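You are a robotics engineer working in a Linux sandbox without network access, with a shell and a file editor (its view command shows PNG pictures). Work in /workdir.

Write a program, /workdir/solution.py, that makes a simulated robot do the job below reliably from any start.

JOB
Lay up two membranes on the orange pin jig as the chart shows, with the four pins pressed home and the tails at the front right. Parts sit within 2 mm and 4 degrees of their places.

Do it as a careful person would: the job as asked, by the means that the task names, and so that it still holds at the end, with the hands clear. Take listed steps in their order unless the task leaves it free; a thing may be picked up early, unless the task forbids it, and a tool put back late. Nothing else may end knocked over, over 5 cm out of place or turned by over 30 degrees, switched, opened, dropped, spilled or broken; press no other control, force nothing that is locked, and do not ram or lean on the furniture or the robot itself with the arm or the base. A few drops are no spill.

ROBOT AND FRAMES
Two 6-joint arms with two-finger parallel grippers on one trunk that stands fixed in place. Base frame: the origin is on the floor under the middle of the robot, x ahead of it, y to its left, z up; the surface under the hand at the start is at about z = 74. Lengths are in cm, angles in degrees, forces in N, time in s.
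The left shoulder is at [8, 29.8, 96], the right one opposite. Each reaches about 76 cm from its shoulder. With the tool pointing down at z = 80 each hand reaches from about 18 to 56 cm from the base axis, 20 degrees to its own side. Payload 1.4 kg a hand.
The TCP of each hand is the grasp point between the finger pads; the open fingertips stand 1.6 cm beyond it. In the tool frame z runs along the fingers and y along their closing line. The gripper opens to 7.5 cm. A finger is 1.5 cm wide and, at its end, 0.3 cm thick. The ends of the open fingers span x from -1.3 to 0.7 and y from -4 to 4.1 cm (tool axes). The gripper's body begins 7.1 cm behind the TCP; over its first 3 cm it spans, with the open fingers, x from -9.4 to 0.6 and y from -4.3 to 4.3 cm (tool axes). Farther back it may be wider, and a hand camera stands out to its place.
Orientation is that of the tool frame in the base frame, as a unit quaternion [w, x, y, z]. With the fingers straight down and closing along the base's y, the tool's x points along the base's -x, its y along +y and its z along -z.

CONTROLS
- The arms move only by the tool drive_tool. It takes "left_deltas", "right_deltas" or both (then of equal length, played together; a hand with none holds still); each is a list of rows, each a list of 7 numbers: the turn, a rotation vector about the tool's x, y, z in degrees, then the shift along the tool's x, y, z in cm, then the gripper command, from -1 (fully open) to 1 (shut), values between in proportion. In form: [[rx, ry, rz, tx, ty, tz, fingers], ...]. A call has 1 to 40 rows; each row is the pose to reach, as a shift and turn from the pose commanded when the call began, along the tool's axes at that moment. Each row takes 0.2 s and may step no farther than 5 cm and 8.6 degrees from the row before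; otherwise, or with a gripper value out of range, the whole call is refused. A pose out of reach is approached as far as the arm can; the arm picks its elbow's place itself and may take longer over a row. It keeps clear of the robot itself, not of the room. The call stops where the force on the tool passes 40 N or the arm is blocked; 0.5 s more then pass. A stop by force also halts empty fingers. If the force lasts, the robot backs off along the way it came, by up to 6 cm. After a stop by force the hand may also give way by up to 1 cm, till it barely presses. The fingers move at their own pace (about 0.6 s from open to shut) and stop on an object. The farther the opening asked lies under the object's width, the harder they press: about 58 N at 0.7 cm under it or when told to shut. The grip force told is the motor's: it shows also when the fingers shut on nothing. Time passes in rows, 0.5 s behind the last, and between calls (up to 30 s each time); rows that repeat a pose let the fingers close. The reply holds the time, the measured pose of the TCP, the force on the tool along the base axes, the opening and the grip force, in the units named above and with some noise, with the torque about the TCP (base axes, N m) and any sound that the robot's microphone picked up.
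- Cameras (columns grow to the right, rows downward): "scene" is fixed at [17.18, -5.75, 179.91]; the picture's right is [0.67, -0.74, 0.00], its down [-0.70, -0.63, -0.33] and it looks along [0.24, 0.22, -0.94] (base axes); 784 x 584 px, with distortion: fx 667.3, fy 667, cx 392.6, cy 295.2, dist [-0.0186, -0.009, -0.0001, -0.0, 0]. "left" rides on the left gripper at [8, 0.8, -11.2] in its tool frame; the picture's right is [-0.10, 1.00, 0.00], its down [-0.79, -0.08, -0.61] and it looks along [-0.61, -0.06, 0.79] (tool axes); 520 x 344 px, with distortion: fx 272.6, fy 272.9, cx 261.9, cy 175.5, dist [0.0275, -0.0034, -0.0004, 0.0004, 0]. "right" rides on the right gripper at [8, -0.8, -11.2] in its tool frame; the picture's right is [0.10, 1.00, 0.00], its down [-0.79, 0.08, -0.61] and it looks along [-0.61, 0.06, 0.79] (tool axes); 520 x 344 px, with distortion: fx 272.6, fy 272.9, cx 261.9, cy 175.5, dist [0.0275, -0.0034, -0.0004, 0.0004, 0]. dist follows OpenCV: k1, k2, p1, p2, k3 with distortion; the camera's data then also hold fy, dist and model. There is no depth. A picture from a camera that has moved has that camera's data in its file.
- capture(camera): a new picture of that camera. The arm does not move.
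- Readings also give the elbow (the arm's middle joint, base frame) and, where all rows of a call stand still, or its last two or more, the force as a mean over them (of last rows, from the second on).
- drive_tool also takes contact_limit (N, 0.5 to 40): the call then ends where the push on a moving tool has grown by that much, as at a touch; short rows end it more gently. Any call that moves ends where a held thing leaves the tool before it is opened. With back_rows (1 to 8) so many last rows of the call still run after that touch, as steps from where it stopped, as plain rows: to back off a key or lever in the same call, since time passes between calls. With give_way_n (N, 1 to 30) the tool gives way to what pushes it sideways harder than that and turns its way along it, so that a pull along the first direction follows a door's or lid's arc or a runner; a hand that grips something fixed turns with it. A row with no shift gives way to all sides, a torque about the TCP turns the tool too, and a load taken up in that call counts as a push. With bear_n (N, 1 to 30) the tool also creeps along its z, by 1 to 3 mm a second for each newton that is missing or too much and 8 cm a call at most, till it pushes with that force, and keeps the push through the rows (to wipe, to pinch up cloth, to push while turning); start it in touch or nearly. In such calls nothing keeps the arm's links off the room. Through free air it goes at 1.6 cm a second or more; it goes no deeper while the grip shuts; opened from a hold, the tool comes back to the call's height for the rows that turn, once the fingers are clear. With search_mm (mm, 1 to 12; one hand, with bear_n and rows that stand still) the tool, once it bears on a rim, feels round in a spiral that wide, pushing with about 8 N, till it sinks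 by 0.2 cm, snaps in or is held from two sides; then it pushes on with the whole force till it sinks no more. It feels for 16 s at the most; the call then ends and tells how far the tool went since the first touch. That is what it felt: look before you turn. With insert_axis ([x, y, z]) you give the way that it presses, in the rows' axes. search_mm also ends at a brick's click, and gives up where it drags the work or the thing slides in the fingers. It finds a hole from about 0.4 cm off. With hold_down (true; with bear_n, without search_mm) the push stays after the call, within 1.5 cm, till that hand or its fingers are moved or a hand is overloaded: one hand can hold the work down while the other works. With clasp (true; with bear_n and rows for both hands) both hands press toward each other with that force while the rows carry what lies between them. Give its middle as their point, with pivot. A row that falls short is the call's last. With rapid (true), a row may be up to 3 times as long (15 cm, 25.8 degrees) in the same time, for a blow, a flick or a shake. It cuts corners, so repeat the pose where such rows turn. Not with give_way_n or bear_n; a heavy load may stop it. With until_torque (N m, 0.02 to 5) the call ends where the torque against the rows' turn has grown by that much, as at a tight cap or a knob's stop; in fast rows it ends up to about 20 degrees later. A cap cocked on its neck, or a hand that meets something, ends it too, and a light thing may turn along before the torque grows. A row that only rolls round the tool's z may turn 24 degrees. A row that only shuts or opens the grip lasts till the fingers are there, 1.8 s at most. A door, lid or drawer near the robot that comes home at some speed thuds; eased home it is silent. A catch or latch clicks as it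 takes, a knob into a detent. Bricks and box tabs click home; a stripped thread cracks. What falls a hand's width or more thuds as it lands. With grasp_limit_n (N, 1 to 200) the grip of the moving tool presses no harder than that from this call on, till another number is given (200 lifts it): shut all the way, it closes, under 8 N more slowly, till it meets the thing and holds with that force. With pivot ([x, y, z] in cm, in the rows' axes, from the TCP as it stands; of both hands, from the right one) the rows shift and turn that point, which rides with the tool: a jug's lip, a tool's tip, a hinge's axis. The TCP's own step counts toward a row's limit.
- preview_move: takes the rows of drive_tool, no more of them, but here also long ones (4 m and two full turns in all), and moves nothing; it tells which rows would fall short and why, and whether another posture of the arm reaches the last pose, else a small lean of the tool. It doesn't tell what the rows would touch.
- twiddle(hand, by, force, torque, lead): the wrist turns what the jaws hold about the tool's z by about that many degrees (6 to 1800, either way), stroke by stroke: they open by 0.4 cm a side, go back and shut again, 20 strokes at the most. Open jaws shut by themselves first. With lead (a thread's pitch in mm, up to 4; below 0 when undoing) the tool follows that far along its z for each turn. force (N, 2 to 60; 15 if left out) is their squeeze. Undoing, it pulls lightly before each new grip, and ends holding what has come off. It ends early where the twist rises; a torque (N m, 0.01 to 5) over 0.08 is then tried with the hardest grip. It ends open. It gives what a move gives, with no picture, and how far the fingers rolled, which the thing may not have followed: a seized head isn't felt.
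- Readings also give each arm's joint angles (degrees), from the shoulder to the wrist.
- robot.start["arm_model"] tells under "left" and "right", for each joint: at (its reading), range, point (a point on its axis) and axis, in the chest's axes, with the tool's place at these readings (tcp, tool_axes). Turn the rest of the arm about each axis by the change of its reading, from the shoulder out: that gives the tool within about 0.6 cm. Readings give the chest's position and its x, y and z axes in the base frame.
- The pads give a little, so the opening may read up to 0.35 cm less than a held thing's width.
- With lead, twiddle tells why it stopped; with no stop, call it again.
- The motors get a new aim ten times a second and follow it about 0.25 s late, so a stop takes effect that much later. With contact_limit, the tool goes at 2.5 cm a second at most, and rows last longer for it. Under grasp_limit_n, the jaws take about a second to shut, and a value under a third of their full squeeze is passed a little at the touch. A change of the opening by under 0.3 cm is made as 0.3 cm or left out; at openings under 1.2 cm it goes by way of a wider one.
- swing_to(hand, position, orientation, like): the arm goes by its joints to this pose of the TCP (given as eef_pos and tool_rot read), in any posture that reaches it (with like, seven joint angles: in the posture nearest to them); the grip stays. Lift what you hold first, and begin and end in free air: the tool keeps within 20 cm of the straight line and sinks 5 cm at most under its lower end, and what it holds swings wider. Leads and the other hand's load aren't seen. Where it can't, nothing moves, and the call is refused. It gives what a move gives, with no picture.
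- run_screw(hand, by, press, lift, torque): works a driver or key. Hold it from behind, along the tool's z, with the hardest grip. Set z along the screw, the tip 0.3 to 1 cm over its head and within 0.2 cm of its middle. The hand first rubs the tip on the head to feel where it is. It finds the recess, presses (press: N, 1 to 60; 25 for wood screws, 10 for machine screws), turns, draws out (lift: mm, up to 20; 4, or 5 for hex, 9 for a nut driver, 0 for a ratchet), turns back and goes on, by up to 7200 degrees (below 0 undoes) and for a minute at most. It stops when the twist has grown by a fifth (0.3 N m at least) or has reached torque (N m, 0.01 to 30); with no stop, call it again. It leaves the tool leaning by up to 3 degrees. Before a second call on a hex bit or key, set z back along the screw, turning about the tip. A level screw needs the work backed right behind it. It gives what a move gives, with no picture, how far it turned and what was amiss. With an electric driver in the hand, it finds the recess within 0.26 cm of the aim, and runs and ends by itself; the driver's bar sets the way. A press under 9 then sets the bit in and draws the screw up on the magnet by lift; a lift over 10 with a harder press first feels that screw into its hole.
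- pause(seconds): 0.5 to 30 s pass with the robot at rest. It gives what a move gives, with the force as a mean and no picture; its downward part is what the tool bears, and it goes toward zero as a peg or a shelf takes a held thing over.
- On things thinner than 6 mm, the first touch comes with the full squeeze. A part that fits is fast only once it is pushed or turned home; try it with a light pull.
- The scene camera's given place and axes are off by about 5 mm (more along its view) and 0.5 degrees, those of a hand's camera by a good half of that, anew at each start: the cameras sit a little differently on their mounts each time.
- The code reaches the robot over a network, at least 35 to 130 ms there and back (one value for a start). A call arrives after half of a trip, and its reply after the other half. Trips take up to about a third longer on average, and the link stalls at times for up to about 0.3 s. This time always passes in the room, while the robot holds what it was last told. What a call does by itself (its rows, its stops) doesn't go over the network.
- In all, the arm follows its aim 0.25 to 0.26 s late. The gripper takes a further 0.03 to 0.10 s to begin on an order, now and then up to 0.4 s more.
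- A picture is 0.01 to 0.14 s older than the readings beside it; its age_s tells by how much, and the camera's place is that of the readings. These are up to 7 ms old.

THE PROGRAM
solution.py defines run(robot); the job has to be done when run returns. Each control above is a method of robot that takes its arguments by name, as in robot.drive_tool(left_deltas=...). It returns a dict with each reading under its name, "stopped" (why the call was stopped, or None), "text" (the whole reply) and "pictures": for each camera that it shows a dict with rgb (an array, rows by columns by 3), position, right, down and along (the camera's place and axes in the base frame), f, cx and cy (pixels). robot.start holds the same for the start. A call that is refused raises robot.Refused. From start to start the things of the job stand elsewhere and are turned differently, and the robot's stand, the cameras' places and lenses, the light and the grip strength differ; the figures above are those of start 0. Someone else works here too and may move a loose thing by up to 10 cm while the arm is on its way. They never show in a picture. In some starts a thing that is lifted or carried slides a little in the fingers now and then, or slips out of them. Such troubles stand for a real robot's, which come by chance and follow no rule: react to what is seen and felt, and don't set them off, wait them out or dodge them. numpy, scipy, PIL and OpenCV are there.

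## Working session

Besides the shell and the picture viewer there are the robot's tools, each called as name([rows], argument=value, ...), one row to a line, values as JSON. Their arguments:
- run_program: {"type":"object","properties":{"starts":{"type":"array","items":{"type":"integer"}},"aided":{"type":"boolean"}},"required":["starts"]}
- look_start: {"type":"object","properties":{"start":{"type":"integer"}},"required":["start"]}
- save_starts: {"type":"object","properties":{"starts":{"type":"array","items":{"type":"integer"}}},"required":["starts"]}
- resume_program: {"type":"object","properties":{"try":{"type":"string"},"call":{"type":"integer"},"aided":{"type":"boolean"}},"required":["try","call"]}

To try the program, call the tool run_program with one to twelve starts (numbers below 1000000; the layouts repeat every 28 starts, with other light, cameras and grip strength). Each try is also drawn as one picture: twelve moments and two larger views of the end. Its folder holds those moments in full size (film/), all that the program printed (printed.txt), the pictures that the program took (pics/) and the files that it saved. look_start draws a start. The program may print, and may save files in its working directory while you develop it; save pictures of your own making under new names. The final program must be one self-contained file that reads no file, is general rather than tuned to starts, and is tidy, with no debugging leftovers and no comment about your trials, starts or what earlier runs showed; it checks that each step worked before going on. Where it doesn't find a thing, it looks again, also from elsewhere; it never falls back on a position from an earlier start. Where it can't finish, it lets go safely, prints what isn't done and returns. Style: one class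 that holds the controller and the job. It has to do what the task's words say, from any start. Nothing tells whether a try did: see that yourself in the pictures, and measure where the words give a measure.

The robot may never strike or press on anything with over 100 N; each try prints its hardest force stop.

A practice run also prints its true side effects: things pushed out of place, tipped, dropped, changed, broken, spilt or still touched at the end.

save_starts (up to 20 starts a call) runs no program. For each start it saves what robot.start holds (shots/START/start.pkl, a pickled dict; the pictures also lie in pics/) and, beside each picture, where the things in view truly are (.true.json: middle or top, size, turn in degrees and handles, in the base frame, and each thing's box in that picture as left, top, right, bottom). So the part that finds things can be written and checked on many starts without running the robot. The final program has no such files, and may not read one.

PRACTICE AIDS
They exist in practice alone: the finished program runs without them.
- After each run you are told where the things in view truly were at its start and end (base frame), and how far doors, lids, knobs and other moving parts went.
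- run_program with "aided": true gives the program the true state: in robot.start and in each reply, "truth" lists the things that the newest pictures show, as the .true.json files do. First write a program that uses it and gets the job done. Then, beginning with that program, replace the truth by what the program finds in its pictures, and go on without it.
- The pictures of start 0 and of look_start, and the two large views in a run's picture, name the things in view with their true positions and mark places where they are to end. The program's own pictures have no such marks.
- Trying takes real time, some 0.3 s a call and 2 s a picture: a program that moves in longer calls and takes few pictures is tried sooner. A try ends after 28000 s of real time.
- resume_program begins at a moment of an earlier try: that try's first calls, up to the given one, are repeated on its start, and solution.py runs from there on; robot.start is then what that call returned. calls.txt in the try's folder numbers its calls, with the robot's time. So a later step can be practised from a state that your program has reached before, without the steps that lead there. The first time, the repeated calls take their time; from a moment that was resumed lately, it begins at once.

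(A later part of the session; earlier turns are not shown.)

```bash
cd /workdir && wc -l p1_vision.py p2_arm.py p3_job.py && cat p3_job.py | head -520
```

```text
   528 p1_vision.py
   104 p2_arm.py
  1218 p3_job.py
  1850 total


# ---------------------------------------------------------------- the job

TRAVEL_Z, CARRY_Z = 81.9, 78.7          # the lowest point of an empty and of a loaded hand between places
BODY_X, BODY_Z = 16.7, 86.0             # the hands keep ahead of the trunk, or above it
FILM_SQUEEZE, PIN_SQUEEZE, FULL_SQUEEZE = 10, 25, 200
TOUCH, REST_PUSH, PIN_PUSH = 5, 18, 28
FILM_GAP, PIN_GAP, FALLEN_GAP = 7.0, 2.6, 2.0       # openings of the fingers round a film and a pin
FILM_PLAY, FILM_STOP = 1.4, 1.1         # jaws open so much wider than a film; if they miss it they stop so far in
LAG = 1.2                               # how far pushing fingertips trail the hand, whose wrist is soft
NUDGE = 4.3                             # how far the jig or a rest is pulled to bring it within reach
BUSHES = [shift(*half) @ shift(*hole) for half in HALVES[::-1] for hole in HOLES]
CLEAN_SPOTS = [shift(-1.2, y) for y in (1.3, -3, -6, 5)]            # on the jig, away from its marks and bushes
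FOOT = shift(-1.5, 0, 0.4) @ turn(y=90)                             # of a fallen pin, with z toward its point
TRIES = 12
LEANS = sorted((abs(roll) / 3 + 2 * abs(pitch), roll, pitch)        # of a film over its pins: cost, roll, pitch
               for roll in (0, 5, -5, 10, -10, 15, -15) for pitch in (0, 3, -3))
FILM_GRIPS = sorted((abs(x) / 3 + (depth < 0.8) + abs(pitch) / 10 + abs(roll) / 2, x, depth, heading, pitch, roll)
                    for x in (0, -2.5, 2.5, -5, 5) for depth in (0.55, 0.85) for heading in (0, 180)
                    for pitch in (0, 10, 20, 28, -10, -20) for roll in (0, 5, -5, 10, -10))
END_GRIPS = sorted((2 * (x > 9) + 2 * ((x > 0) != (heading > 0)) + abs(pitch) / 20 + abs(roll) / 10 + (abs(x) < 8),
                    x, 0.7, heading, pitch, roll) for x in (-8.3, -7.7, 7.7, 8.3, 11, 12) for heading in (0, 180)
                   for pitch in (0, 15, 28, -15) for roll in (0, 7, -7, 15, -15))
PERCHES = [shift(x, y) @ perch for x in (0, -0.8, 0.8) for y in (0, -0.8, 0.8)      # of a film on the pins' points
           for perch in (shift(z=0.95) @ turn(y=7), shift(z=0.95) @ turn(y=-7), shift(z=1.1) @ turn(x=23))]
FILM_POINTS = np.array([(x, y, 0) for x in np.linspace(-9, 9, 13) for y in (-2.8, -1.9, 0, 1.9, 2.8)])


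class MembraneJob:
    """Drives both arms by what their cameras see, sets the pins and lays up the films."""

    def __init__(self, robot):
        self.robot, self.state = robot, robot.start
        chest = np.array(robot.start["chest position"], float)
        self.hands = [SimpleNamespace(name=name, side=side, arm=arm_geometry(robot.start["arm_model"][name], chest),
                                      error=np.eye(4), gauged=False, parked=False, width=OPEN, load=None, mounts=[],
                                      watched=None)
                      for name, side in (("left", 1), ("right", -1))]
        for hand in self.hands:
            hand.mount = inv(make_view(robot.start["pictures"][hand.name]).pose) @ self.reading(hand)
            hand.lens, hand.shoulder = self.see(hand, robot.start), shift(*hand.arm.base)
        self.parts = []
        self.front, self.wall = 30.0, 42.0      # between these x there is table, with nothing tall on it
        self.sockets = list(SOCKETS)    # those that may still hold a pin
        self.lost = None                # where a pin has left the hand
        self.sides = itertools.cycle(((-35, 35), (-60, 5), (-5, 60)))       # from which to look for it
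        self.pins = []                  # the bushes whose pins are home
        self.laid = [0, 0]              # how many films lie on each half
        self.seat = None                # the block's pose in the jig's frame, while it stands there

    # ------------------------------------------------------------ moving

    def reading(self, hand):
        w, x, y, z = self.state[hand.name + "_tool_rot"]
        return pose(Rotation.from_quat([x, y, z, w]).as_matrix(), self.state[hand.name + "_eef_pos"])

    def opening(self, hand):
        return self.state[hand.name + "_width"]

    def tool(self, hand):
        """Where the tool is: its reading, less the error that the camera has shown."""
        read = self.reading(hand)
        return pose(hand.error[:3, :3] @ read[:3, :3], read[:3, 3] + hand.error[:3, 3])

    @staticmethod
    def aim(hand, goal):
        """The reading at which the tool is at `goal`."""
        return pose(hand.error[:3, :3].T @ goal[:3, :3], goal[:3, 3] - hand.error[:3, 3])

    def slack(self, hand, goal, width):
        """Positive where the arm can take this pose, clear of the trunk; in degrees, roughly."""
        aim = self.aim(hand, goal)
        points = apply(aim, hand_points(width))
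        gap = np.maximum(points[:, 0] - BODY_X, np.minimum(points[:, 2] - BODY_Z, points[:, 0] - 11)).min()
        return min(joints_for(hand.arm, aim)[1], 10 * gap)

    def overhang(self, points):
        """How far each point lies beyond the free space in front of the chart."""
        return points[:, 0] - self.wall - 0.35 * (points[:, 2] - TABLE_Z)

    def strain(self, hand, goals, width):
        """The cost of working at these poses: none with room to spare, endless beyond the arm's limits."""
        slack = min(self.slack(hand, goal, width) for goal in goals)
        points = apply(goals[0], hand_points(width))
        clear = (self.overhang(points) < 0) | (points[:, 2] < TABLE_Z + 5)
        aside = self.known("jig") and abs(goals[0][1, 3] - self.known("jig")[0].frame[1, 3]) > 24
        return max(0, 13 - slack) ** 2 / 25 if slack > 1 and (aside or clear.all()) else np.inf

    def clearance(self, points, margin=0.0, but=None):
        """How high each point is above what lies under it.  Things count as wider by the margin."""
        solids = [(part.frame, box) for part in self.parts if part is not but for box in SOLIDS[part.kind]]
        solids += [(frame, SEATED_PIN) for frame in self.seated_pins()]
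        frames, boxes = (np.array(column) for column in zip(*solids))
        x, y, z = ((points - frames[:, None, :3, 3]) @ frames[:, :3, :3]).T
        x0, x1, y0, y1, top = boxes.T
        over = (x > x0 - margin) & (x < x1 + margin) & (y > y0 - margin) & (y < y1 + margin)
        return np.minimum(np.where(over, z - top, np.inf).min(1), points[:, 2] - TABLE_Z)

    def room(self, tool, width, margin, but=None):
        """How far each of the two fingers could sink from this pose."""
        return self.clearance(apply(tool, finger_points(width)), margin, but).reshape(-1, 2).min(0)

    def within_reach(self, hand, goal, spare=1):
        """The pose itself, or else the nearest one at its height that the arm can take."""
        out = goal[:2, 3] - hand.arm.base[:2]
        for step in sorted(np.arange(-30, 12, 0.75), key=abs):
            moved = shift(*(step * out / norm(out))) @ goal
            if self.slack(hand, moved, hand.width) > spare:
                return moved
        return goal

    def drive(self, hand, goal=None, width=None, step=3.5, wait=0, **options):
        """Move in a straight line; then `wait` rows stand still."""
        hand.width = hand.width if width is None else width
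        hand.parked = False
        start = self.reading(hand)
        path = poses_between(hand.arm, start, start if goal is None else self.aim(hand, goal), step)
        rows = [[*rotation_vector(move).tolist(), *move[:3, 3].tolist(), 1 - 2 * hand.width / OPEN]
                for move in inv(start) @ path[:22]]
        self.state = self.robot.drive_tool(**{hand.name + "_deltas": rows + rows[-1:] * wait}, **options)
        if hand.load and not self.holds(hand, hand.load.kind):
            self.note("slipped", hand.load.kind, self.opening(hand), self.tool(hand)[:3, 3])
            self.unload(hand)
        elif len(path) > len(rows) and not self.state["stopped"] and "out of reach" not in self.state["text"]:
            self.drive(hand, goal, step=step, wait=wait, **options)

    def press(self, hand, force, goal=None, **options):
        """Bear straight down with this force, standing still or on the way to `goal`."""
        downward = self.tool(hand)[:3, :3].T @ (0, 0, -1)
        self.drive(hand, goal, step=0.5, bear_n=force, insert_axis=downward.tolist(), **options)

    def shut_on_ground(self, hand, width, squeeze):
        """Shut the fingers with their tips sliding over what is under them."""
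        self.press(hand, TOUCH, wait=6)
        self.press(hand, TOUCH, width=width, wait=6, grasp_limit_n=squeeze)

    def holds(self, hand, kind):
        """Whether a part of this kind is between the shut fingers."""
        return any(abs(self.opening(hand) - width) < 0.5 for width in GRIP_WIDTHS[kind])

    def unload(self, hand):
        """Note that the load has left the hand, and where."""
        load, hand.load = hand.load, None
        last = self.tool(hand) @ load.frame
        if load.kind in LAYERS:
            self.add(load.kind, flattened(last, PLATE_Z), loose=True)
        elif load.kind == "block":
            self.add("block", flattened(last, (load.origin @ load.frame)[2, 3]))
        else:
            self.lost = shift(*last[:2, 3], PLATE_Z)

    def travel(self, hand, goal, width=None):
        """Go to a pose, above everything that lies on the table and in front of the chart."""
        for other in self.hands:
            if other is not hand and not other.parked and goal[1, 3] * hand.side < 40:
                self.park(other)
        start, load, hand.watched = self.tool(hand), hand.load, None
        outline, floor = hand_points(OPEN), TRAVEL_Z
        if load:
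            underside = load.frame @ shift(z=(TABLE_Z - PLATE_Z) * (load.kind == "block"))
            outline = np.vstack([hand_points(hand.width), apply(underside, footprint(load.kind))])
            floor, width = CARRY_Z, None

        def lift(poses, back):
            points = np.vstack([apply(tool, outline) for tool in poses])
            return shift(-back * max(0.0, self.overhang(points).max() + 1), 0, max(0.0, floor - points[:, 2].min()))

        way = [lift([end], False) @ end for end in (start, goal)]
        if distance(start, goal) > 12 or norm(rotation_vector(inv(start) @ goal)) > 25:
            ends = [self.within_reach(hand, lift([end], True) @ end) for end in way]
            ends = lift(poses_between(hand.arm, *ends, 4), True) @ ends
            tightest = min(poses_between(hand.arm, *ends, 4), key=lambda tool: self.slack(hand, tool, hand.width))
            detour = [self.within_reach(hand, tightest, 4)] * bool(self.slack(hand, tightest, hand.width) < 0)
            way[1:1] = [ends[0], *detour, ends[1]]
        for count, point in enumerate(way + [goal]):
            point = self.within_reach(hand, point)
            move = inv(self.tool(hand)) @ point
            if hand.load is load and (norm(move[:3, 3]) > 0.8 or norm(rotation_vector(move)) > 3):
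                self.drive(hand, point, width if count else None)
        if width is not None and abs(self.opening(hand) - width) > 0.3:
            self.drive(hand, width=width, wait=1)

    def rise(self, hand, height):
        self.drive(hand, shift(z=height) @ self.tool(hand), step=1.0)

    def let_go(self, hand, width):
        if hand.load:
            self.unload(hand)
        self.drive(hand, width=width, wait=2)
        self.rise(hand, 3)

    def put_down(self, hand):
        """Set the load down at its resting place; a pin's is given in the jig's frame, and found by touch."""
        def over(height):
            return shift(z=height) @ (self.part("jig").frame if is_pin else np.eye(4)) @ hand.load.origin

        is_pin = hand.load and hand.load.kind == "pin"
        if hand.load:
            self.rise(hand, 1)
        if hand.load:
            self.travel(hand, over(5))
        for height in (2, 0.7 if is_pin else 0.1):
            if hand.load:
                self.gauge(hand, self.see(hand))
                self.drive(hand, over(height), step=0.6, wait=1)
        if hand.load and is_pin:
            self.press(hand, TOUCH, wait=8)
            self.note("set down", (self.tool(hand) @ hand.load.frame)[:3, 3] if hand.load else 0, (self.tool(hand) @ hand.load.frame)[:3, 2] if hand.load else 0, self.state[hand.name + "_force"], self.state[hand.name + "_wrist_torque"])
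        if hand.load:
            lean = tilt_of(self.tool(hand) @ hand.load.frame)
            self.let_go(hand, min(OPEN, self.opening(hand) + 1.5))
            if is_pin and lean < 20:
                self.add("pin", self.lost, loose=True)
                self.lost = None

    def park(self, hand):
        if not hand.parked:
            self.travel(hand, shift(25, 45 * hand.side, 98) @ DOWN)
            hand.parked = True

    # ------------------------------------------------------------ looking

    def see(self, hand, reply=None):
        """A picture of a hand's camera.  The first few with open fingers show how it sits on its mount."""
        view = make_view((reply or self.robot.capture(camera=hand.name))["pictures"][hand.name])
        view.tool = hand.mount
        if len(hand.mounts) < 5 and not hand.load and self.opening(hand) > FILM_GAP - 0.2:
            mount = find_fingers(view, self.opening(hand))
            if mount is not None:
                hand.mounts.append(mount[:3, 3])
                view.tool = hand.mount = pose(mount[:3, :3], np.median(hand.mounts, axis=0))
        view.pose = self.tool(hand) @ inv(view.tool)
        hide_fingers(view, view.tool, self.opening(hand))
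        if hand.load and hand.load.kind in LAYERS:
            self.measure_load(hand.load, view)
        return view

    def measure_load(self, load, view):
        """See whether the held film has slid in the fingers, and hide it in the picture."""
        fits = []
        for tip, sink in ((0, 0), (0, -0.5), (5, 0), (-5, 0), (10, 0), (-10, 0), (17, 0), (-17, 0)):
            tipped = shift(z=1.1) @ turn(y=tip) @ shift(z=-1.1)
            fit = track(view, view.tool @ tipped @ load.frame @ shift(z=sink), MODELS[load.kind],
                        (2, 4, 1, 0.4, 0.15, 0.4), signed=False)
            if fit and fit.fit > 0.5:
                fit.score -= abs(tip) + 6 * abs(sink)
                fits.append(fit)
        fit = best_fit(fits)
        self.note("load", load.kind, *(("fit %.2f" % fit.fit, np.array(fit.share), (inv(view.tool @ load.frame) @ fit.frame)[:3, 3], rotation_vector(inv(view.tool @ load.frame) @ fit.frame)) if fit else ("not seen",)))
        if fit:
            load.frame = inv(view.tool) @ fit.frame
        hide(view, view.tool @ load.frame, MODELS[load.kind][:, :3])

    def add(self, kind, frame, loose=False):
        self.parts.append(SimpleNamespace(kind=kind, frame=frame, loose=loose, rest=None, moved=0, lag=0.7, misses=0, votes=1))
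        return self.parts[-1]

    def forget(self, part):
        self.parts = [other for other in self.parts if other is not part]
< truncated lines 266-278 >
...kind in LAYERS:
            held = sum(hand.load.kind == kind for hand in self.hands if hand.load)
            return sum(count <= LAYERS.index(kind) for count in self.laid) - len(self.known(kind)) - held
        return 1 - len(self.known(kind)) - (kind == "block" and self.seat is not None)

    def survey(self, view, middle, radius, spread=0):
        """Note the parts in a picture that have not been found yet."""
        for part in self.known("jig", "block", *LAYERS):
            hide(view, inv(view.pose) @ part.frame, footprint(part.kind, 1))
        for kind in ("jig", "white", "green", "clear", "block"):
            height = REST_Z if kind in LAYERS else PLATE_Z
            while self.lacking(kind) > 0:
                fit = find(view, kind, level(*middle, height, 0), radius, np.arange(-180, 180, 4.0),
                           self.model_of(kind, np.array([0, 0, 100])), spread)
                self.note("survey", kind, fit and (round(fit.fit, 2), round(fit.shown, 2), (view.pose @ fit.frame)[:3, 3], yaw_of(view.pose @ fit.frame)))
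                if not fit or (min(fit.fit, fit.shown) < 0.8 if kind == "block" else fit.fit < 0.62 or fit.shown < 0.5):
                    break
                self.add(kind, flattened(view.pose @ fit.frame, height), kind in LAYERS and bool(self.known("rest")))
                hide(view, fit.frame, footprint(kind))

    def look_around(self, *kinds):
        """Look with the scene camera, then with the hands, till the parts of these kinds are found."""
        for hand in self.hands:
            self.park(hand)
        self.survey(make_view(self.robot.capture(camera="scene")["pictures"]["scene"]), (46, 10), (30, 60))
        for x, y, side in [(x, y, side) for y in (8, 38) for side in (1, -1) for x in (26, 38)]:
            if all(self.lacking(kind) <= 0 for kind in kinds):
                return
            hand = self.hands[side < 0]
            self.travel(hand, shift(x, side * y, 98) @ DOWN, OPEN)
            self.survey(self.see(hand), (x + 10, side * y), (22, 28), 4)
        lost = [kind for kind in kinds if self.lacking(kind) > 0]
        if lost:
            raise RuntimeError("could not find: " + ", ".join(lost))

    def part(self, kind):
        if not self.known(kind):
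            self.look_around(kind)
        return self.known(kind)[0]

    def model_of(self, kind, eye):
        """The edges of a part as seen from `eye`; on the jig, laid films take the place of what they cover."""
        model = MODELS[kind]
        for height in (0, 0.6, 1.2) if kind == "jig" and self.seat is not None else ():
            sight = model[:, :3] + (eye - model[:, :3]) * height / eye[2]
            model = model[~covers("block", apply(inv(self.seat), sight).T, 0.5)]
        for index, (x, y) in enumerate(HALVES if kind == "jig" else ()):
            if self.laid[index]:
                covered = (abs(model[:, 1] - y) < 3.0) & (model[:, 0] - x > -9.1) & (model[:, 5] != OUTLINE)
                model = np.vstack([model[~covered], laid_edges(LAYERS[min(self.laid[index], 2) - 1], index)])
        return model

    def hide_twins(self, view, film):
        """Hide the other films of a film's kind, laid or not."""
        twins = [other.frame for other in self.known(film.kind) if other is not film]
        twins += [jig.frame @ laid_pose(film.kind, index) for jig in self.known("jig")
                  for index, count in enumerate(self.laid) if count > LAYERS.index(film.kind)]
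        for frame in twins:
            hide(view, inv(view.pose) @ frame, footprint(film.kind))

    def measure(self, hand, part, view=None, gauging=False):
        """Find a part with a hand's camera.

        The tilt and height of the jig or block, and when `gauging` of a film on its rest, show the arm's error."""
        view = view or self.see(hand)
        if part.kind in PINS:
            return self.measure_pin(hand, part, view)
        yaws = np.arange(-44, 45, 4.0)
        if part.kind in LAYERS or (part.kind == "jig" and not self.pins):
            yaws = np.r_[yaws, yaws + 180]
        if part.loose:
            self.hide_twins(view, part)
        fit, model = None, self.model_of(part.kind, (inv(part.frame) @ view.pose)[:3, 3])
        steady = hand.watched is part
        decoys = [self.half(index) for index in self.waiting("clear")] if part.kind == "clear" else []
        guesses = [(part.frame, 0), (part.frame, 5)]
        if part.loose:
            guesses += [(part.frame, 10)] + [(flattened(part.frame, PLATE_Z + 1) @ turn(x=lean), 9) for lean in (23, -23)]
        for near, spread in guesses:
            if not fit or fit.fit < (0.85 if near is part.frame else 0.7):
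                fit = best_fit([fit, find(view, part.kind, near, (12, 12), yaws, model, spread, steady, decoys)])
        if not fit or fit.fit < 0.55 or fit.hit.sum() < 30:
            self.note("measure failed", hand.name, part.kind, fit and (fit.fit, fit.hit.sum()))
            return False
        seen, tcp = view.pose @ fit.frame, self.tool(hand)[:3, 3]
        found = flattened(seen, REST_Z if part.kind in LAYERS else part.frame[2, 3])
        if part.kind in LAYERS and not gauging:
            correction = np.eye(4)
        elif tilt_of(seen) > 4 + 25 * (fit.fit - 0.6):
            self.note("measure failed by tilt", hand.name, part.kind, fit.fit, tilt_of(seen))
            return False
        elif not hand.gauged and distance(found, part.frame) < 5 and abs(yaw_of(inv(found) @ part.frame)) < 9:
            correction = part.frame @ inv(seen)
        else:
            correction = shift(*tcp) @ pose((found @ inv(seen))[:3, :3]) @ shift(*-tcp)
            correction[2, 3] += (found - correction @ seen)[2, 3]
        self.note("measure", hand.name, part.kind, "fit %.2f n %d" % (fit.fit, fit.hit.sum()), np.array(fit.share), "tilt %.1f" % tilt_of(seen), "d", apply(correction, tcp) - tcp, "moved", (inv(part.frame) @ correction @ seen)[:3, 3], "%.1f" % yaw_of(inv(part.frame) @ correction @ seen), "at", (correction @ seen)[:3, 3], "%.0f" % yaw_of(correction @ seen))
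        hand.error = pose(correction[:3, :3] @ hand.error[:3, :3], hand.error[:3, 3] + apply(correction, tcp) - tcp)
        hand.gauged, hand.watched, part.frame = True, part, correction @ seen
        view.pose = self.tool(hand) @ inv(view.tool)
        if part.rest:
            tilt, off = tilt_of(part.frame), distance(part.frame, part.rest.frame @ part.rib)
            fallen = fit.shown > 0.7 and (tilt > 12 or abs(part.frame[2, 3] - REST_Z) > 1.2 + 0.35 * tilt)
            part.loose = fallen or (part.loose and off > 1.8)
            if not part.loose:
                self.follow(part)
        if part.kind == "jig":
            self.wall = max(self.wall, part.frame[0, 3] + EXTENTS["jig"][2] + 2)
        return True

    def follow(self, film):
        """A film on its rest shows where the rest and the other films on it are."""
        rest = film.rest
        if (inv(rest.frame @ film.rib) @ film.frame)[0, 0] < 0:
            film.rib = film.rib @ turn(z=180)
        rest.frame = flattened(film.frame) @ inv(film.rib)
        for other in self.films_on(rest):
            other.frame = other.frame if other is film else rest.frame @ other.rib

    def shows(self, hand, tool, part):
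        """Whether a hand's camera has enough of a part in its picture when the tool is at this pose."""
        points = apply(hand.mount @ inv(tool) @ part.frame, MODELS[part.kind][:, :3])
        return in_sight(hand.lens, project(hand.lens, points)).sum() > 80

    def gauge(self, hand, view, films=()):
        """Learn the arm's error here from one of these films, the jig or the block, if the picture shows one."""
        for part in [*films, *self.known("jig", "block")]:
            if self.shows(hand, self.tool(hand), part) and self.measure(hand, part, view, True):
                return

    def view_of(self, hand, frame, aside, height):
        """A picture of a place from this height, with the camera turned aside by so much."""
        above = flattened(frame) @ turn(z=bearing(hand.arm, frame)) @ shift(-2)
        self.travel(hand, self.within_reach(hand, above @ grip_pose(0, height, aside, 10), 14), OPEN)
        return self.see(hand)

    def look_at(self, hand, part):
        """Measure a part from a good height and give the picture; forget the part if it is not there."""
        for aside, height in ((0, 12), (35, 15), (-35, 15)):
            view = self.view_of(hand, part.frame, aside, height)
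            if part.loose:
                self.gauge(hand, view, self.films_on(self.rest_near(part)))
            if self.measure(hand, part, view):
                return view
        self.forget(part)
        if part.kind == "jig":
            hand.error, hand.gauged = np.eye(4), False
        return None

    def nearer_hand(self, frame):
        return min(self.hands, key=lambda hand: distance(frame, hand.shoulder))

    def approach(self, hand, part, grip, width):
        """Lower the empty hand to `grip` (a pose in the part's frame), or onto what the part lies on.

        Gives up where the part is not where the grip was planned for."""
        planned, gap, above = part.frame, np.inf, shift(z=7) @ part.frame @ grip
        if part.kind == "jig" and not self.shows(hand, above, part):
            inward = (part.frame - above)[:2, 3]
            self.travel(hand, shift(*(9 * inward / norm(inward)), 2) @ above, width)
            self.measure(hand, part)
        self.travel(hand, shift(z=7) @ part.frame @ grip, width)
        for count, height in enumerate((2.2, 0, 0, 0, 0)):
            blind = part.kind == "jig" and not self.shows(hand, self.tool(hand), part)
            if not (blind or self.measure(hand, part)):
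                self.look_at(hand, part)
                return False
            moved, goal = inv(planned) @ part.frame, part.frame @ grip
            turned = norm(rotation_vector(moved)) > (25 if part.kind in PINS else 9 if part.loose else 12)
            if turned or norm(moved[:2, 3]) > (2.5 if part.loose else 4.5) or self.slack(hand, goal, width) < -1:
                return False
            miss, last_gap = inv(goal) @ self.tool(hand), gap
            gap, aside = (self.tool(hand) - goal)[2, 3], distance(self.tool(hand), goal)
            blocked = count > 2 and gap > max(0.25, last_gap - 0.15)
            if (abs(gap) < 0.2 and aside < 0.2 and norm(rotation_vector(miss)) < 1.5) or blocked or count == 4:
                break
            self.drive(hand, shift(z=height) @ goal, step=1.5, wait=1, **({"contact_limit": 18} if part.loose else {}))
        self.note("approached", count, "%.2f %.2f" % (gap, aside), rotation_vector(miss), blocked, self.state[hand.name + "_force"])
        return aside < 0.5 and gap < 0.7

    # ------------------------------------------------------------ sliding things over the table

    def overlap(self, part, frame):
        """The area that a part at this pose, with a margin, shares with the other things that stand on the table."""
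        corners = np.float32(apply(frame, footprint(part.kind, 0.7))[:, :2])
        return sum(cv2.intersectConvexConvex(corners, np.float32(apply(other.frame, footprint(other.kind))[:, :2]))[0]
                   for other in self.known("jig", "block", "rest") if other is not part)

    def has_room(self, part, goal):
        """Whether a part can slide to a pose without running into anything or off the table."""
        before, after = (apply(frame, footprint(part.kind))[:, 0].max() for frame in (part.frame, goal))
        return goal[0, 3] > self.front + 4 and after < max(self.wall - 0.5, before) and all(
            self.overlap(part, part.frame + share * (goal - part.frame)) < self.overlap(part, part.frame) + 0.1
            for share in (0.25, 0.5, 0.75, 1))

    def plan_stroke(self, part, spots, way):
        """The hand and the pose at one of these spots of a part from which it best moves along `way`; or None."""
        choices = []
        for spot, heading, pitch in itertools.product(spots, range(0, 360, 45), (0, 15, 30)):
            grip = spot @ grip_pose(0, 0, heading, pitch)
            rooms = [self.room(part.frame @ grip, 0, margin).min() for margin in (0.3, 0.7)]
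            for hand in self.hands if rooms[0] > -0.35 else ():
                cost = max(self.strain(hand, [shift(*move, height) @ part.frame @ grip for height in (0, 3)], 0)
                           for move in ((0, 0), way))
                if np.isfinite(cost):
                    blind = sum(not self.shows(hand, shift(z=height) @ part.frame @ grip, part) for height in (0, 7))
                    aside = abs(wrap(heading - bearing(hand.arm, part.frame @ spot)))
                    cost += blind + pitch / 15 + aside / 60 + hand.parked + (rooms[1] < -0.35)
                    cost += 3 * digging(part.frame @ grip, way)
                    choices.append((cost, hand, grip))
        cost, hand, grip = min(choices, key=lambda choice: choice[0], default=(np.inf, None, None))
        self.note("stroke", part.kind, hand and hand.name, hand and grip[:3, 3], way, "%.1f" % cost) if cost <= 7 else 0
        return (hand, grip) if cost <= 7 else None

    def stroke(self, part, spots, way, force=None):
        """Lower the shut fingertips to one of these spots of a part and move them along `way`.

        With a `force` they bear down meanwhile.  False if no hand can get there and reach so far."""
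        plan = self.plan_stroke(part, spots, way)
        if plan is None:
            return False
        hand, grip = plan
        if self.approach(hand, part, grip, 0):
            start = part.frame  # dev
            if force:
                self.press(hand, force, wait=5)
                self.press(hand, force, shift(*way) @ self.tool(hand))
            else:
                lift = 2 * digging(self.tool(hand), way)
                self.drive(hand, shift(*way, lift) @ part.frame @ grip, step=0.6, contact_limit=22)
            self.note("  force", self.state[hand.name + "_force"])
            hand.watched = None
            self.drive(hand, shift(*(-0.5 * way / norm(way)), 4) @ self.tool(hand), step=1.0)
            if not (self.shows(hand, self.tool(hand), part) and self.measure(hand, part)):
                self.look_at(hand, part)
            self.note("pull", (part.frame - start)[:3, 3], "%.1f" % yaw_of(inv(start) @ part.frame))
        return True

    def push_jig(self, goal):
        """Push the jig by its edges to a pose, each time with the stroke that brings it nearest."""
        def cost(frame):
            gap = distance(frame, goal)
            return max(0, abs(yaw_of(inv(frame) @ goal)) - 3) + gap + 0.2 * gap ** 2

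        # Each edge spot has its x toward the jig.
        spots = [turn(z=angle) @ shift(-depth, share * (width - 2.3)) for share in (-1, 0, 1)
                 for angle, depth, width in ((0, 13, 8.8), (90, 8.8, 13), (180, 13, 8.8), (270, 8.8, 13))]
        failures = [0] * len(spots)
```

```bash
cd /workdir && sed -n 262,282p p3_job.py
```

```text
    def known(self, *kinds):
        return [part for part in self.parts if part.kind in kinds]

    def rest_near(self, film):
        return next((rest for rest in self.known("rest") if distance(rest.frame, film.frame) < 21), None)

    def films_on(self, rest):
        return [film for film in self.known(*LAYERS) if film.rest is rest and not film.loose]

    def lacking(self, kind):
        """How many parts of this kind the job still needs and has not found."""
        if kind in LAYERS:
            held = sum(hand.load.kind == kind for hand in self.hands if hand.load)
            return sum(count <= LAYERS.index(kind) for count in self.laid) - len(self.known(kind)) - held
        return 1 - len(self.known(kind)) - (kind == "block" and self.seat is not None)

    def survey(self, view, middle, radius, spread=0):
        """Note the parts in a picture that have not been found yet."""
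        for part in self.known("jig", "block", *LAYERS):
            hide(view, inv(view.pose) @ part.frame, footprint(part.kind, 1))
        for kind in ("jig", "white", "green", "clear", "block"):
```

```bash
cd /workdir && sed -n 520,880p p3_job.py
```

```text
        failures = [0] * len(spots)
        for _ in range(3 * TRIES):
            jig, strokes = self.part("jig"), []
            before = cost(jig.frame)
            self.note("haul", (goal - jig.frame)[:2, 3], "%.0f" % yaw_of(inv(jig.frame) @ goal))
            for index, spot in enumerate(spots):
                start = jig.frame @ spot @ shift(-1.9)
                for angle, length in itertools.product((-25, 0, 25), (1, 2, 3, 5, 7, 10)):
                    way = length * (start @ turn(z=angle))[:2, 0]
                    frame = pushed_jig(jig.frame, spot, way)
                    if (cost(frame) < before - 1.5 * 3 ** failures[index] and start[0, 3] < self.wall
                            and self.has_room(jig, frame)):
                        strokes.append((cost(frame), index, way * (1 + LAG / length) + 1.2 * start[:2, 0]))
            used = next((index for _, index, way in sorted(strokes, key=lambda stroke: stroke[0])
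                         if self.stroke(jig, [spots[index] @ shift(-1.9, 0, -0.7)], way)), None)
            if used is None:
                return
            failures[used] += cost(jig.frame) > before - 1

    def move_block(self, goal):
        """Lift the block and set it down at `goal`, either way round."""
        grips = [(abs(x) / 3 + abs(pitch) / 15, grip_pose(x, -0.7, heading, pitch))
                 for x in (0, 3.5, -3.5) for heading in (0, 180) for pitch in (0, 15, 28, -15)]
        for _ in range(5):
            block = self.part("block")
            if distance(block.frame, goal) < 1.5:
                return
            cost, hand, grip, end = min(
                ((extra + hand.parked + self.strain(hand, [block.frame @ grip, end @ grip], OPEN)
                  + abs(yaw_of(inv(block.frame) @ end)) / 90, hand, grip, end)
                 for hand, (extra, grip), end in itertools.product(self.hands, grips, (goal, goal @ turn(z=180)))),
                key=lambda choice: choice[0])
            self.note("block plan", hand.name, grip[:3, 3], cost)
            if np.isfinite(cost) and self.approach(hand, block, grip, OPEN):
                self.forget(block)
                hand.load = SimpleNamespace(kind="block", frame=inv(grip), origin=end @ grip)
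                self.drive(hand, width=0, wait=3, grasp_limit_n=FULL_SQUEEZE)
                self.put_down(hand)
                self.look_at(hand, self.part("block"))
        raise RuntimeError("the pin block could not be moved")

    def turn_jig(self):
        """Turn the jig round till its tails' end lies to the right.  The block, which is in the way, rides on it."""
        (x, y), home = self.part("jig").frame[:2, 3], self.part("block").frame
        self.move_block(self.part("jig").frame @ level(HALVES[0][0], 0, PLATE_Z - TABLE_Z, 90))
        self.seat = inv(self.part("jig").frame) @ self.part("block").frame
        self.forget(self.part("block"))
        midway = np.clip(np.mean([rest.frame[1, 3] for rest in self.known("rest")]), y - 3, y + 3)
        room = level(min(self.wall - JIG_RADIUS - 1.5, self.front + JIG_RADIUS - 3), midway, PLATE_Z, JIG_YAW)
        for ahead, aside in ((0, 0), (-3, 0), (0, 3), (0, -3), (0, 0)):
            if abs(yaw_of(inv(self.part("jig").frame) @ room)) > 10:
                self.push_jig(shift(ahead, aside) @ room)
        clear = apply(home, footprint("block"))[:, 0].max() + EXTENTS["jig"][2] + 3
        self.push_jig(level(np.clip(clear, x - 3, x), y, PLATE_Z, JIG_YAW))
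        block = self.add("block", self.part("jig").frame @ self.seat)
        self.seat = None
        places = [shift(-back, aside) @ home for back in (0, 1, 2) for aside in (0, -1.5, 1.5, -3, 3)]
        self.move_block(min(places, key=lambda place: self.overlap(block, place) + distance(place, home)))
        if self.jig_is_turned():
            raise RuntimeError("the jig could not be turned round")

    def way_nearer(self, part, shoulder, length):
        """The pose at this distance to which a part can slide that is nearest to a shoulder; None if none gains much."""
        goals = [shift(*(length * turn(z=angle)[:2, 0])) @ part.frame for angle in range(0, 360, 15)]
        return min((goal for goal in goals if length > 1.5 and self.has_room(part, goal)
                    and distance(goal, shoulder) < distance(part.frame, shoulder) - length / 3),
                   key=lambda goal: distance(goal, shoulder), default=None)

    def ease(self, plan):
        """Slide a film that is hard to bring, its rest or the jig to a better place; False if nothing helps."""
        film, rest = plan.film, self.rest_near(plan.film)
        if film.loose and film.moved < 5:
            hard = plan.cost > 9 or film.misses > 1
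            if self.lift_out(film, rest) if rest and self.is_sunk(film, rest) else hard and self.slide_film(plan):
                return True
        shoulder = self.nearer_hand(film.frame).shoulder
        goal = self.way_nearer(rest, shoulder, NUDGE - rest.moved) if rest and self.films_on(rest) else None
        if plan.cost > 5 and distance(film.frame, shoulder) > 50 and goal is not None:
            self.note("ease", "rest", (goal - rest.frame)[:2, 3], plan.cost)
            guide = min(self.films_on(rest), key=lambda mate: distance(mate.frame, rest.frame))
            spots = [shift(inv(guide.frame)[0] @ rest.frame[:, 3], side * y, -1.3)
                     for side in (-1, 1) for y in (3.9, 4.5, 5.1)]
            start, way = rest.frame, (goal - rest.frame)[:2, 3]
            way *= 1 + rest.lag / norm(way)         # the fingertips trail the hand, whose wrist is soft
            if self.stroke(guide, spots, way, REST_PUSH):
                gain = distance(start, rest.frame)
                rest.moved += max(0.5, gain)
                rest.lag = np.clip(norm(way) - gain - 0.4, 0.7, 2.3) if gain > 0.3 else rest.lag
                return True
        return plan.cost > 10 and self.nudge_jig(shoulder)

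    def nudge_jig(self, shoulder):
        """Bring the jig a little nearer to a shoulder; False if that can't be done, or has been."""
        jig = self.part("jig")
        goal = self.way_nearer(jig, shoulder, NUDGE - jig.moved)
        if goal is not None:
            self.note("ease", "jig", (goal - jig.frame)[:2, 3])
            jig.moved = NUDGE
            self.push_jig(goal)
        return goal is not None

    def slide_film(self, plan):
        """Drag a film that lies badly to a place where the fingers get at it; False if there is none."""
        film, choices = plan.film, []
        start = self.settled(film, film.frame, 0.4)
        gaps = self.clearance(apply(start, FILM_POINTS), but=film)
        for angle, length in itertools.product(range(0, 360, 45), (3, 7)):
            way = length * turn(z=yaw_of(start) + angle)[:2, 0]
            path = [apply(shift(*(share * way)) @ start, FILM_POINTS) for share in (0.25, 0.5, 0.75, 1)]
            blocked = [(self.clearance(points, but=film) < -0.3).sum() for points in path]
            buried = any(covers(other.kind, apply(inv(other.frame), path[-1]).T, 0.5).any()
                         for other in self.known(*LAYERS) if other is not film)
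            if max(blocked) <= (gaps < -0.3).sum() and not (blocked[-1] or buried) and self.on_table(path[-1]):
                goal = self.settled(film, flattened(shift(*way) @ start), 3)
                cost = min(self.plan_film(hand, film, plan.index, goal).cost for hand in self.hands)
                reach = min(distance(goal, hand.shoulder) for hand in self.hands)
                choices.append((min(cost, 30) + length / 4 + reach / 3, cost, way))
        spots = sorted((shift(x, y, 0.3) for (x, y, _), gap in zip(FILM_POINTS, gaps) if gap < 0.7 and abs(y) < 2.5),
                       key=lambda spot: norm(spot[:2, 3]))
        for _, cost, way in sorted(choices, key=lambda choice: choice[0])[:3]:
            self.note("slide", way, cost, plan.cost, film.misses)
            if (cost < plan.cost - 1 or film.misses > 1 or np.isinf(plan.cost)) and any(
                    self.stroke(film, spots[first:first + 4], way, TOUCH) for first in range(0, len(spots), 4)):
                film.moved, film.misses = film.moved + 1, 0
                return True
        return False

    def is_sunk(self, film, rest):
        """Whether a film lies between two ribs of a rest; level and high, it may lie on a rib and a neighbour."""
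        place = inv(rest.frame) @ film.frame
        between = abs(place[1, 0]) < 0.2 and abs(place[0, 3]) < 6 and abs(abs(place[1, 3]) - RIB_PITCH / 2) < 2
        return between and (tilt_of(place) > 9 or place[2, 3] < -0.7 or not self.films_on(rest))

    def lift_out(self, film, rest):
        """Take a film that has fallen between the ribs of a rest by an end, and lay it on a free rib.

        From under a neighbour it comes out edge first, or the neighbour is moved.  False if neither can be done."""
        rest.frame = flattened(rest.frame, REST_Z)
        start = shift(z=TROUGH_Z - apply(film.frame, FILM_POINTS)[:, 2].min()) @ film.frame
        cover, path = self.cover(film, start), [shift(z=2.5) @ start]
        if cover:
            side = -np.sign((inv(start) @ cover.frame)[1, 3])
            tipped = flattened(start, TROUGH_Z + 1.2) @ turn(x=18 * side)
            path = [tipped, tipped @ shift(y=3 * side)]
        ribs = [rest.frame @ shift(y=y) for y in (-RIB_PITCH, 0, RIB_PITCH)]
        ribs = [rib for rib in ribs
                if all(distance(rib, other.frame) > 4 for other in self.known(*LAYERS) if other is not film)]
        far = [rib for rib in ribs if distance(rib, start) > RIB_PITCH]
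        film.moved += 1
        return self.lay_on_rib(film, END_GRIPS, [start] + path, ribs) or bool(
            cover and self.lay_on_rib(cover, FILM_GRIPS, [cover.frame, shift(z=2.5) @ cover.frame], far))

    def lay_on_rib(self, film, grips, path, ribs):
        """Bring a film from the first pose of a path, by way of the others, onto a rib; False if no hand can."""
        def plan_for(hand, rib):
            def onward(grip):
                return self.strain(hand, [frame @ grip for frame in path[1:] + [end]], FILM_GAP)

            end = rib @ turn(z=180 * (path[0][:2, 0] @ rib[:2, 0] < 0))
            return self.plan_grip(hand, film, path[0], grips, onward), end

        choices = [plan_for(hand, rib) for hand in self.hands for rib in ribs]
        plan, end = min(choices, key=lambda choice: choice[0].cost, default=(None, None))
        self.note("lift out", film.kind, len(path), plan and "%.1f" % plan.cost, getattr(plan, "text", ""), len(ribs))
        if plan is None or np.isinf(plan.cost):
            return False
        hand = plan.hand
        self.take_film(plan)
        if hand.load:
            moved, hand.load.origin = shift(*(film.frame - path[0])[:3, 3]), end @ inv(hand.load.frame)
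            for frame in path[1:]:
                if hand.load:
                    self.drive(hand, moved @ frame @ inv(hand.load.frame), step=0.7, wait=1)
            self.put_down(hand)
            self.look_at(hand, self.known(film.kind)[-1])
        return True

    def on_table(self, points):
        beside = abs(points[:, 1] - self.part("jig").frame[1, 3])
        return points[:, 0].min() > self.front - 3 and points[:, 0].max() < self.wall + 8 and beside.max() < 50

    def settled(self, film, frame, most):
        """This pose of a film, raised or lowered by at most so much till the film just touches what is under it."""
        return shift(z=-np.clip(self.clearance(apply(frame, FILM_POINTS), -0.3, film).min(), -most, most)) @ frame

    # ------------------------------------------------------------ pins

    def pins_in(self, view, middle, radius):
        """The likeliest standing and fallen pin within `radius` of `middle`, on the table or on the jig."""
        camera, jig = inv(view.pose), self.part("jig").frame
        for part in self.known("block", "rest", *LAYERS):
            top = footprint(part.kind, 0.1 if part.kind == "block" else 0.8)
            hide(view, camera @ part.frame, np.vstack([top, top - (0, 0, part.frame[2, 3] - TABLE_Z)]), 1)
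        ring = circle_edges(0, 0, 0.7, False, MARKS, 12)[:, :3]
        for frame in self.seated_pins():
            hide(view, camera @ frame, np.vstack([ring, ring + (0, 0, 2)]), 1)
        marks = SimpleNamespace(**{**vars(view), "hidden": 0 * view.hidden})
        for bush in BUSHES:
            hide(marks, camera @ jig @ bush, ring, 1)
        for half, (x0, x1, y0, y1) in itertools.product(HALVES, PATCHES):
            hide(marks, camera @ jig @ shift(*half), list(itertools.product((x0, x1), (y0, y1), (0,))), 1)
        x, y = np.meshgrid(*(centre + np.arange(-half, half, 0.15) for centre, half in zip(middle, radius)))
        x = np.clip(x, self.front - 2, self.wall + 1)
        on_jig = covers("jig", apply(inv(jig), np.dstack([x, y, 0 * x])).T).T
        return find_pins(view, np.dstack([x, y, np.where(on_jig, PLATE_Z, TABLE_Z)]), marks.hidden)

    def seated_pins(self):
        """Where pins stand out of the jig, or may stand out of the block."""
        return ([jig.frame @ BUSHES[index] for jig in self.known("jig") for index in self.pins]
                + [block.frame @ shift(x) for block in self.known("block") for x in self.sockets])

    def measure_pin(self, hand, pin, view):
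        """Follow a loose pin by the jig, and mend its place where the picture shows it well.

        A standing pin shows badly between the fingers.  The way a fallen one points is decided by vote."""
        jig = self.part("jig")
        place = inv(jig.frame) @ pin.frame
        self.gauge(hand, view)
        pin.frame = jig.frame @ place
        score, frame = self.pins_in(view, pin.frame[:2, 3], (1.2, 1.2))[pin.kind]
        self.note("measure " + pin.kind, "%.2f" % score, frame[:3, 3], "%.0f" % yaw_of(frame))
        agreement = (inv(pin.frame) @ frame)[0, 0]
        if pin.kind == "fallen" and score > 0.5 and abs(agreement) > 0.9:
            pin.votes += np.sign(agreement) * self.on_clean_spot(frame)
            if agreement < 0 <= pin.votes:
                frame = frame @ level((inv(frame) @ pin.frame)[0, 3], 0, 0, 180)
            pin.frame, pin.votes = frame, abs(pin.votes)
        elif pin.kind == "pin" and score > 0.3 and (self.tool(hand) - frame)[2, 3] > 4.2:
            bush = min(jig.frame @ BUSHES, key=lambda bush: distance(bush, frame))
            pin.frame = shift(*bush[:2, 3], PLATE_Z - 0.3) if distance(bush, frame) < 0.45 else frame
        return True

    def on_clean_spot(self, frame):
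        return any(distance(self.part("jig").frame @ spot, frame) < 2 for spot in CLEAN_SPOTS)

    def examine(self, place):
        """Look at a place from two sides; note a pin there, standing or fallen, if both pictures agree on one."""
        hand, looks, merits = self.nearer_hand(place), [], {}
        for aside in next(self.sides):
            view = self.view_of(hand, place, aside, 7)
            self.gauge(hand, view)
            looks.append({kind: (score, inv(self.part("jig").frame) @ frame)
                          for kind, (score, frame) in self.pins_in(view, place[:2, 3], (5, 5)).items()})
        for kind in looks[0]:
            scores, frames = zip(*(look[kind] for look in looks))
            crossing = abs((inv(frames[0]) @ frames[1])[1, 0])
            merits[kind] = np.mean(scores) - 0.15 * min(2, distance(*frames)) - 0.3 * crossing
        kind = max(merits, key=merits.get)
        _, frame = max((look[kind] for look in looks), key=lambda entry: entry[0])
        frame = self.part("jig").frame @ frame
        self.note("examine", kind, np.array(list(merits.values())), frame[:3, 3], "%.0f" % yaw_of(frame))
        return merits[kind] > 0.23 and bool(self.add(kind, frame, loose=True))

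    def look_for_pin(self):
        """Search for a pin where it left the hand, then all over the table; if it isn't seen, try the block again."""
        lost, self.lost = self.lost, None
        if lost is not None:
            if self.examine(lost):
                return
            block = self.part("block").frame
            near = [x for x in SOCKETS if x not in self.sockets and distance(block @ shift(x), lost) < 2]
            self.sockets += near
            if near or self.examine(lost):
                return
        centre = self.part("jig").frame[:2, 3]
        for aside, ahead in itertools.product((0,) if self.sockets else (0, -16, 16, -32, 32), (-20, -9, 0)):
            place = shift(*centre + (ahead, aside), TABLE_Z)
            hand = self.nearer_hand(place)
            self.travel(hand, self.within_reach(hand, place @ grip_pose(0, 13, 0), 10), PIN_GAP)
            view = self.see(hand)
            self.gauge(hand, view)
            for _ in range(2):
                found = self.pins_in(view, place[:2, 3] + (5, 0), (18, 18))
                score, frame = max(found.values(), key=lambda entry: entry[0])
                self.note("stray", frame[:3, 3], "%.2f" % score)
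                if score > 0.4 and self.examine(frame):
                    return
                hide(view, inv(view.pose) @ frame, footprint("pin", 2.5))
        self.sockets = self.sockets or list(SOCKETS)

    def low_strain(self, hand, tool, pin):
        """The cost of a pose at a fallen pin, with the fingertips on the ground and the hand leaning far over."""
        cost = self.strain(hand, [tool, shift(z=4) @ tool], PIN_GAP)
        for margin, penalty in ((0, np.inf), (0.15, 5), (0.3, 3), (0.6, 2)):
            if np.isfinite(cost) and (self.room(tool, FALLEN_GAP, margin, pin).min() < -0.2
                                      or self.clearance(apply(tool, body_points()), 0.7 + 3 * margin, pin).min() < 0.1):
                return cost + penalty
        return cost

    def plan_fallen(self, pin):
        """How to take a fallen pin: cost, hand, grip, and the tool's pose at which to let it go.

        With the hand leaning far back, and then far forward, the pin is stood on its foot.  For that
        it is first laid on a clean spot, where its point shows well, and turned to suit."""
        def grip(x, heading, pitch):
            tool = grip_pose(x, 0, heading, pitch)
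            return shift(z=dip(tool)) @ tool

        tipping, plans = grip(-0.2, 0, -33), []
        places = [self.part("jig").frame @ spot @ turn(z=yaw) for spot in CLEAN_SPOTS for yaw in range(0, 360, 15)]
        if self.on_clean_spot(pin.frame):
            for hand, end in itertools.product(self.hands, places @ turn(y=5) @ inv(FOOT) @ tipping):
                cost = self.low_strain(hand, pin.frame @ tipping, pin) + self.low_strain(hand, end, pin)
                plans.append((cost + distance(end, pin.frame) / 10, hand, tipping, end))
        costs = [min(self.low_strain(hand, place @ tipping, pin) for hand in self.hands) for place in places]
        for hand, x, heading, pitch in itertools.product(self.hands, (0, -0.8, 0.7), (0, 180), (0, 15, 30, -15)):
            plain = grip(x, heading, pitch)
            cost, y = min((self.low_strain(hand, pin.frame @ shift(y=y) @ plain, pin) + 2 * y * y, y)
                          for y in (0, 0.3, -0.3, 0.6, -0.6, 0.9, -0.9))
            cost += 6 + abs(x) + abs(pitch) / 15
            plans += [(cost + costs[index] + self.strain(hand, [places[index] @ plain], PIN_GAP), hand,
                       shift(y=y) @ plain, places[index] @ plain) for index in np.argsort(costs)[:30]]
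        return min(plans, key=lambda plan: plan[0])

    def move_fallen(self, pin):
        """Stand a fallen pin up, or bring it a step nearer to that."""
        cost, hand, grip, end = self.plan_fallen(pin)
        self.note("lying", hand.name, "%.1f" % cost, grip[:3, 3], "tilt %.0f" % tilt_of(grip @ DOWN), end[:3, 3], "%.0f" % tilt_of(end @ DOWN))
        end = inv(self.part("jig").frame) @ end
        if np.isfinite(cost) and self.approach(hand, pin, shift(z=0.35) @ grip, FALLEN_GAP):
            self.shut_on_ground(hand, 0, PIN_SQUEEZE)
            self.forget(pin)
            self.note("gripped", self.opening(hand), (inv(pin.frame @ grip) @ self.tool(hand))[:3, 3], rotation_vector(inv(pin.frame @ grip) @ self.tool(hand)), "up %.2f" % (self.tool(hand) - pin.frame @ grip)[2, 3], self.state[hand.name + "_wrist_torque"])
            hand.load = SimpleNamespace(kind="pin", frame=inv(grip) @ FOOT, origin=end)
            self.put_down(hand)

    def pin_heading(self, hand, place, pitch, part=None):
        """The cost of the best way to face an upright pin at `place` (of a part, if given), and its heading there."""
        choices = []
        for aside in range(-105, 106, 15):
            heading = bearing(hand.arm, place) + aside
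            goals = [place @ grip_pose(0, height, heading, pitch) for height in (0.5, 3.5)]
            cost = abs(aside) / 90 + self.strain(hand, goals, PIN_GAP)
            if part and part.kind == "block":
                cost += abs(np.cos(np.radians(heading)))
            elif part:
                cost += 10 * (self.room(goals[0], PIN_GAP, 0.3, part).min() < 0)
            choices.append((cost, heading))
        return min(choices)

    def plan_pin(self, bush):
        """The easiest way to bring a pin to a bush; one that stands loose comes before those in the block."""
        sources = [(pin, 0, shift(z=PIN_DEPTH)) for pin in self.known("pin")]
        plans, sources = [], sources or [(self.part("block"), x, shift(x)) for x in self.sockets]
        for hand, pitch in itertools.product(self.hands, (0, 10, 20, 28, 35)):
            cost = self.pin_heading(hand, self.part("jig").frame @ bush, pitch)[0] + abs(pitch - 10) / 10
            for part, socket, waist in sources if np.isfinite(cost) else ():
                extra, heading = self.pin_heading(hand, part.frame @ waist, pitch, part)
                plans.append(SimpleNamespace(cost=cost + extra - 0.5 * (not hand.parked), hand=hand, pitch=pitch,
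                                             part=part, socket=socket, grip=waist @ grip_pose(0, 0.5, heading, pitch)))
        return min((plan for plan in plans if np.isfinite(plan.cost)), key=lambda plan: plan.cost, default=None)

    def take_pin(self, plan):
        """Grip a standing pin and lift it."""
        hand, part = plan.hand, plan.part
        if not self.approach(hand, part, plan.grip, PIN_GAP):
            return
        self.drive(hand, width=0, wait=3, grasp_limit_n=FULL_SQUEEZE)
        if part.kind == "block":
            self.sockets.remove(plan.socket)
            self.measure(hand, part)
```

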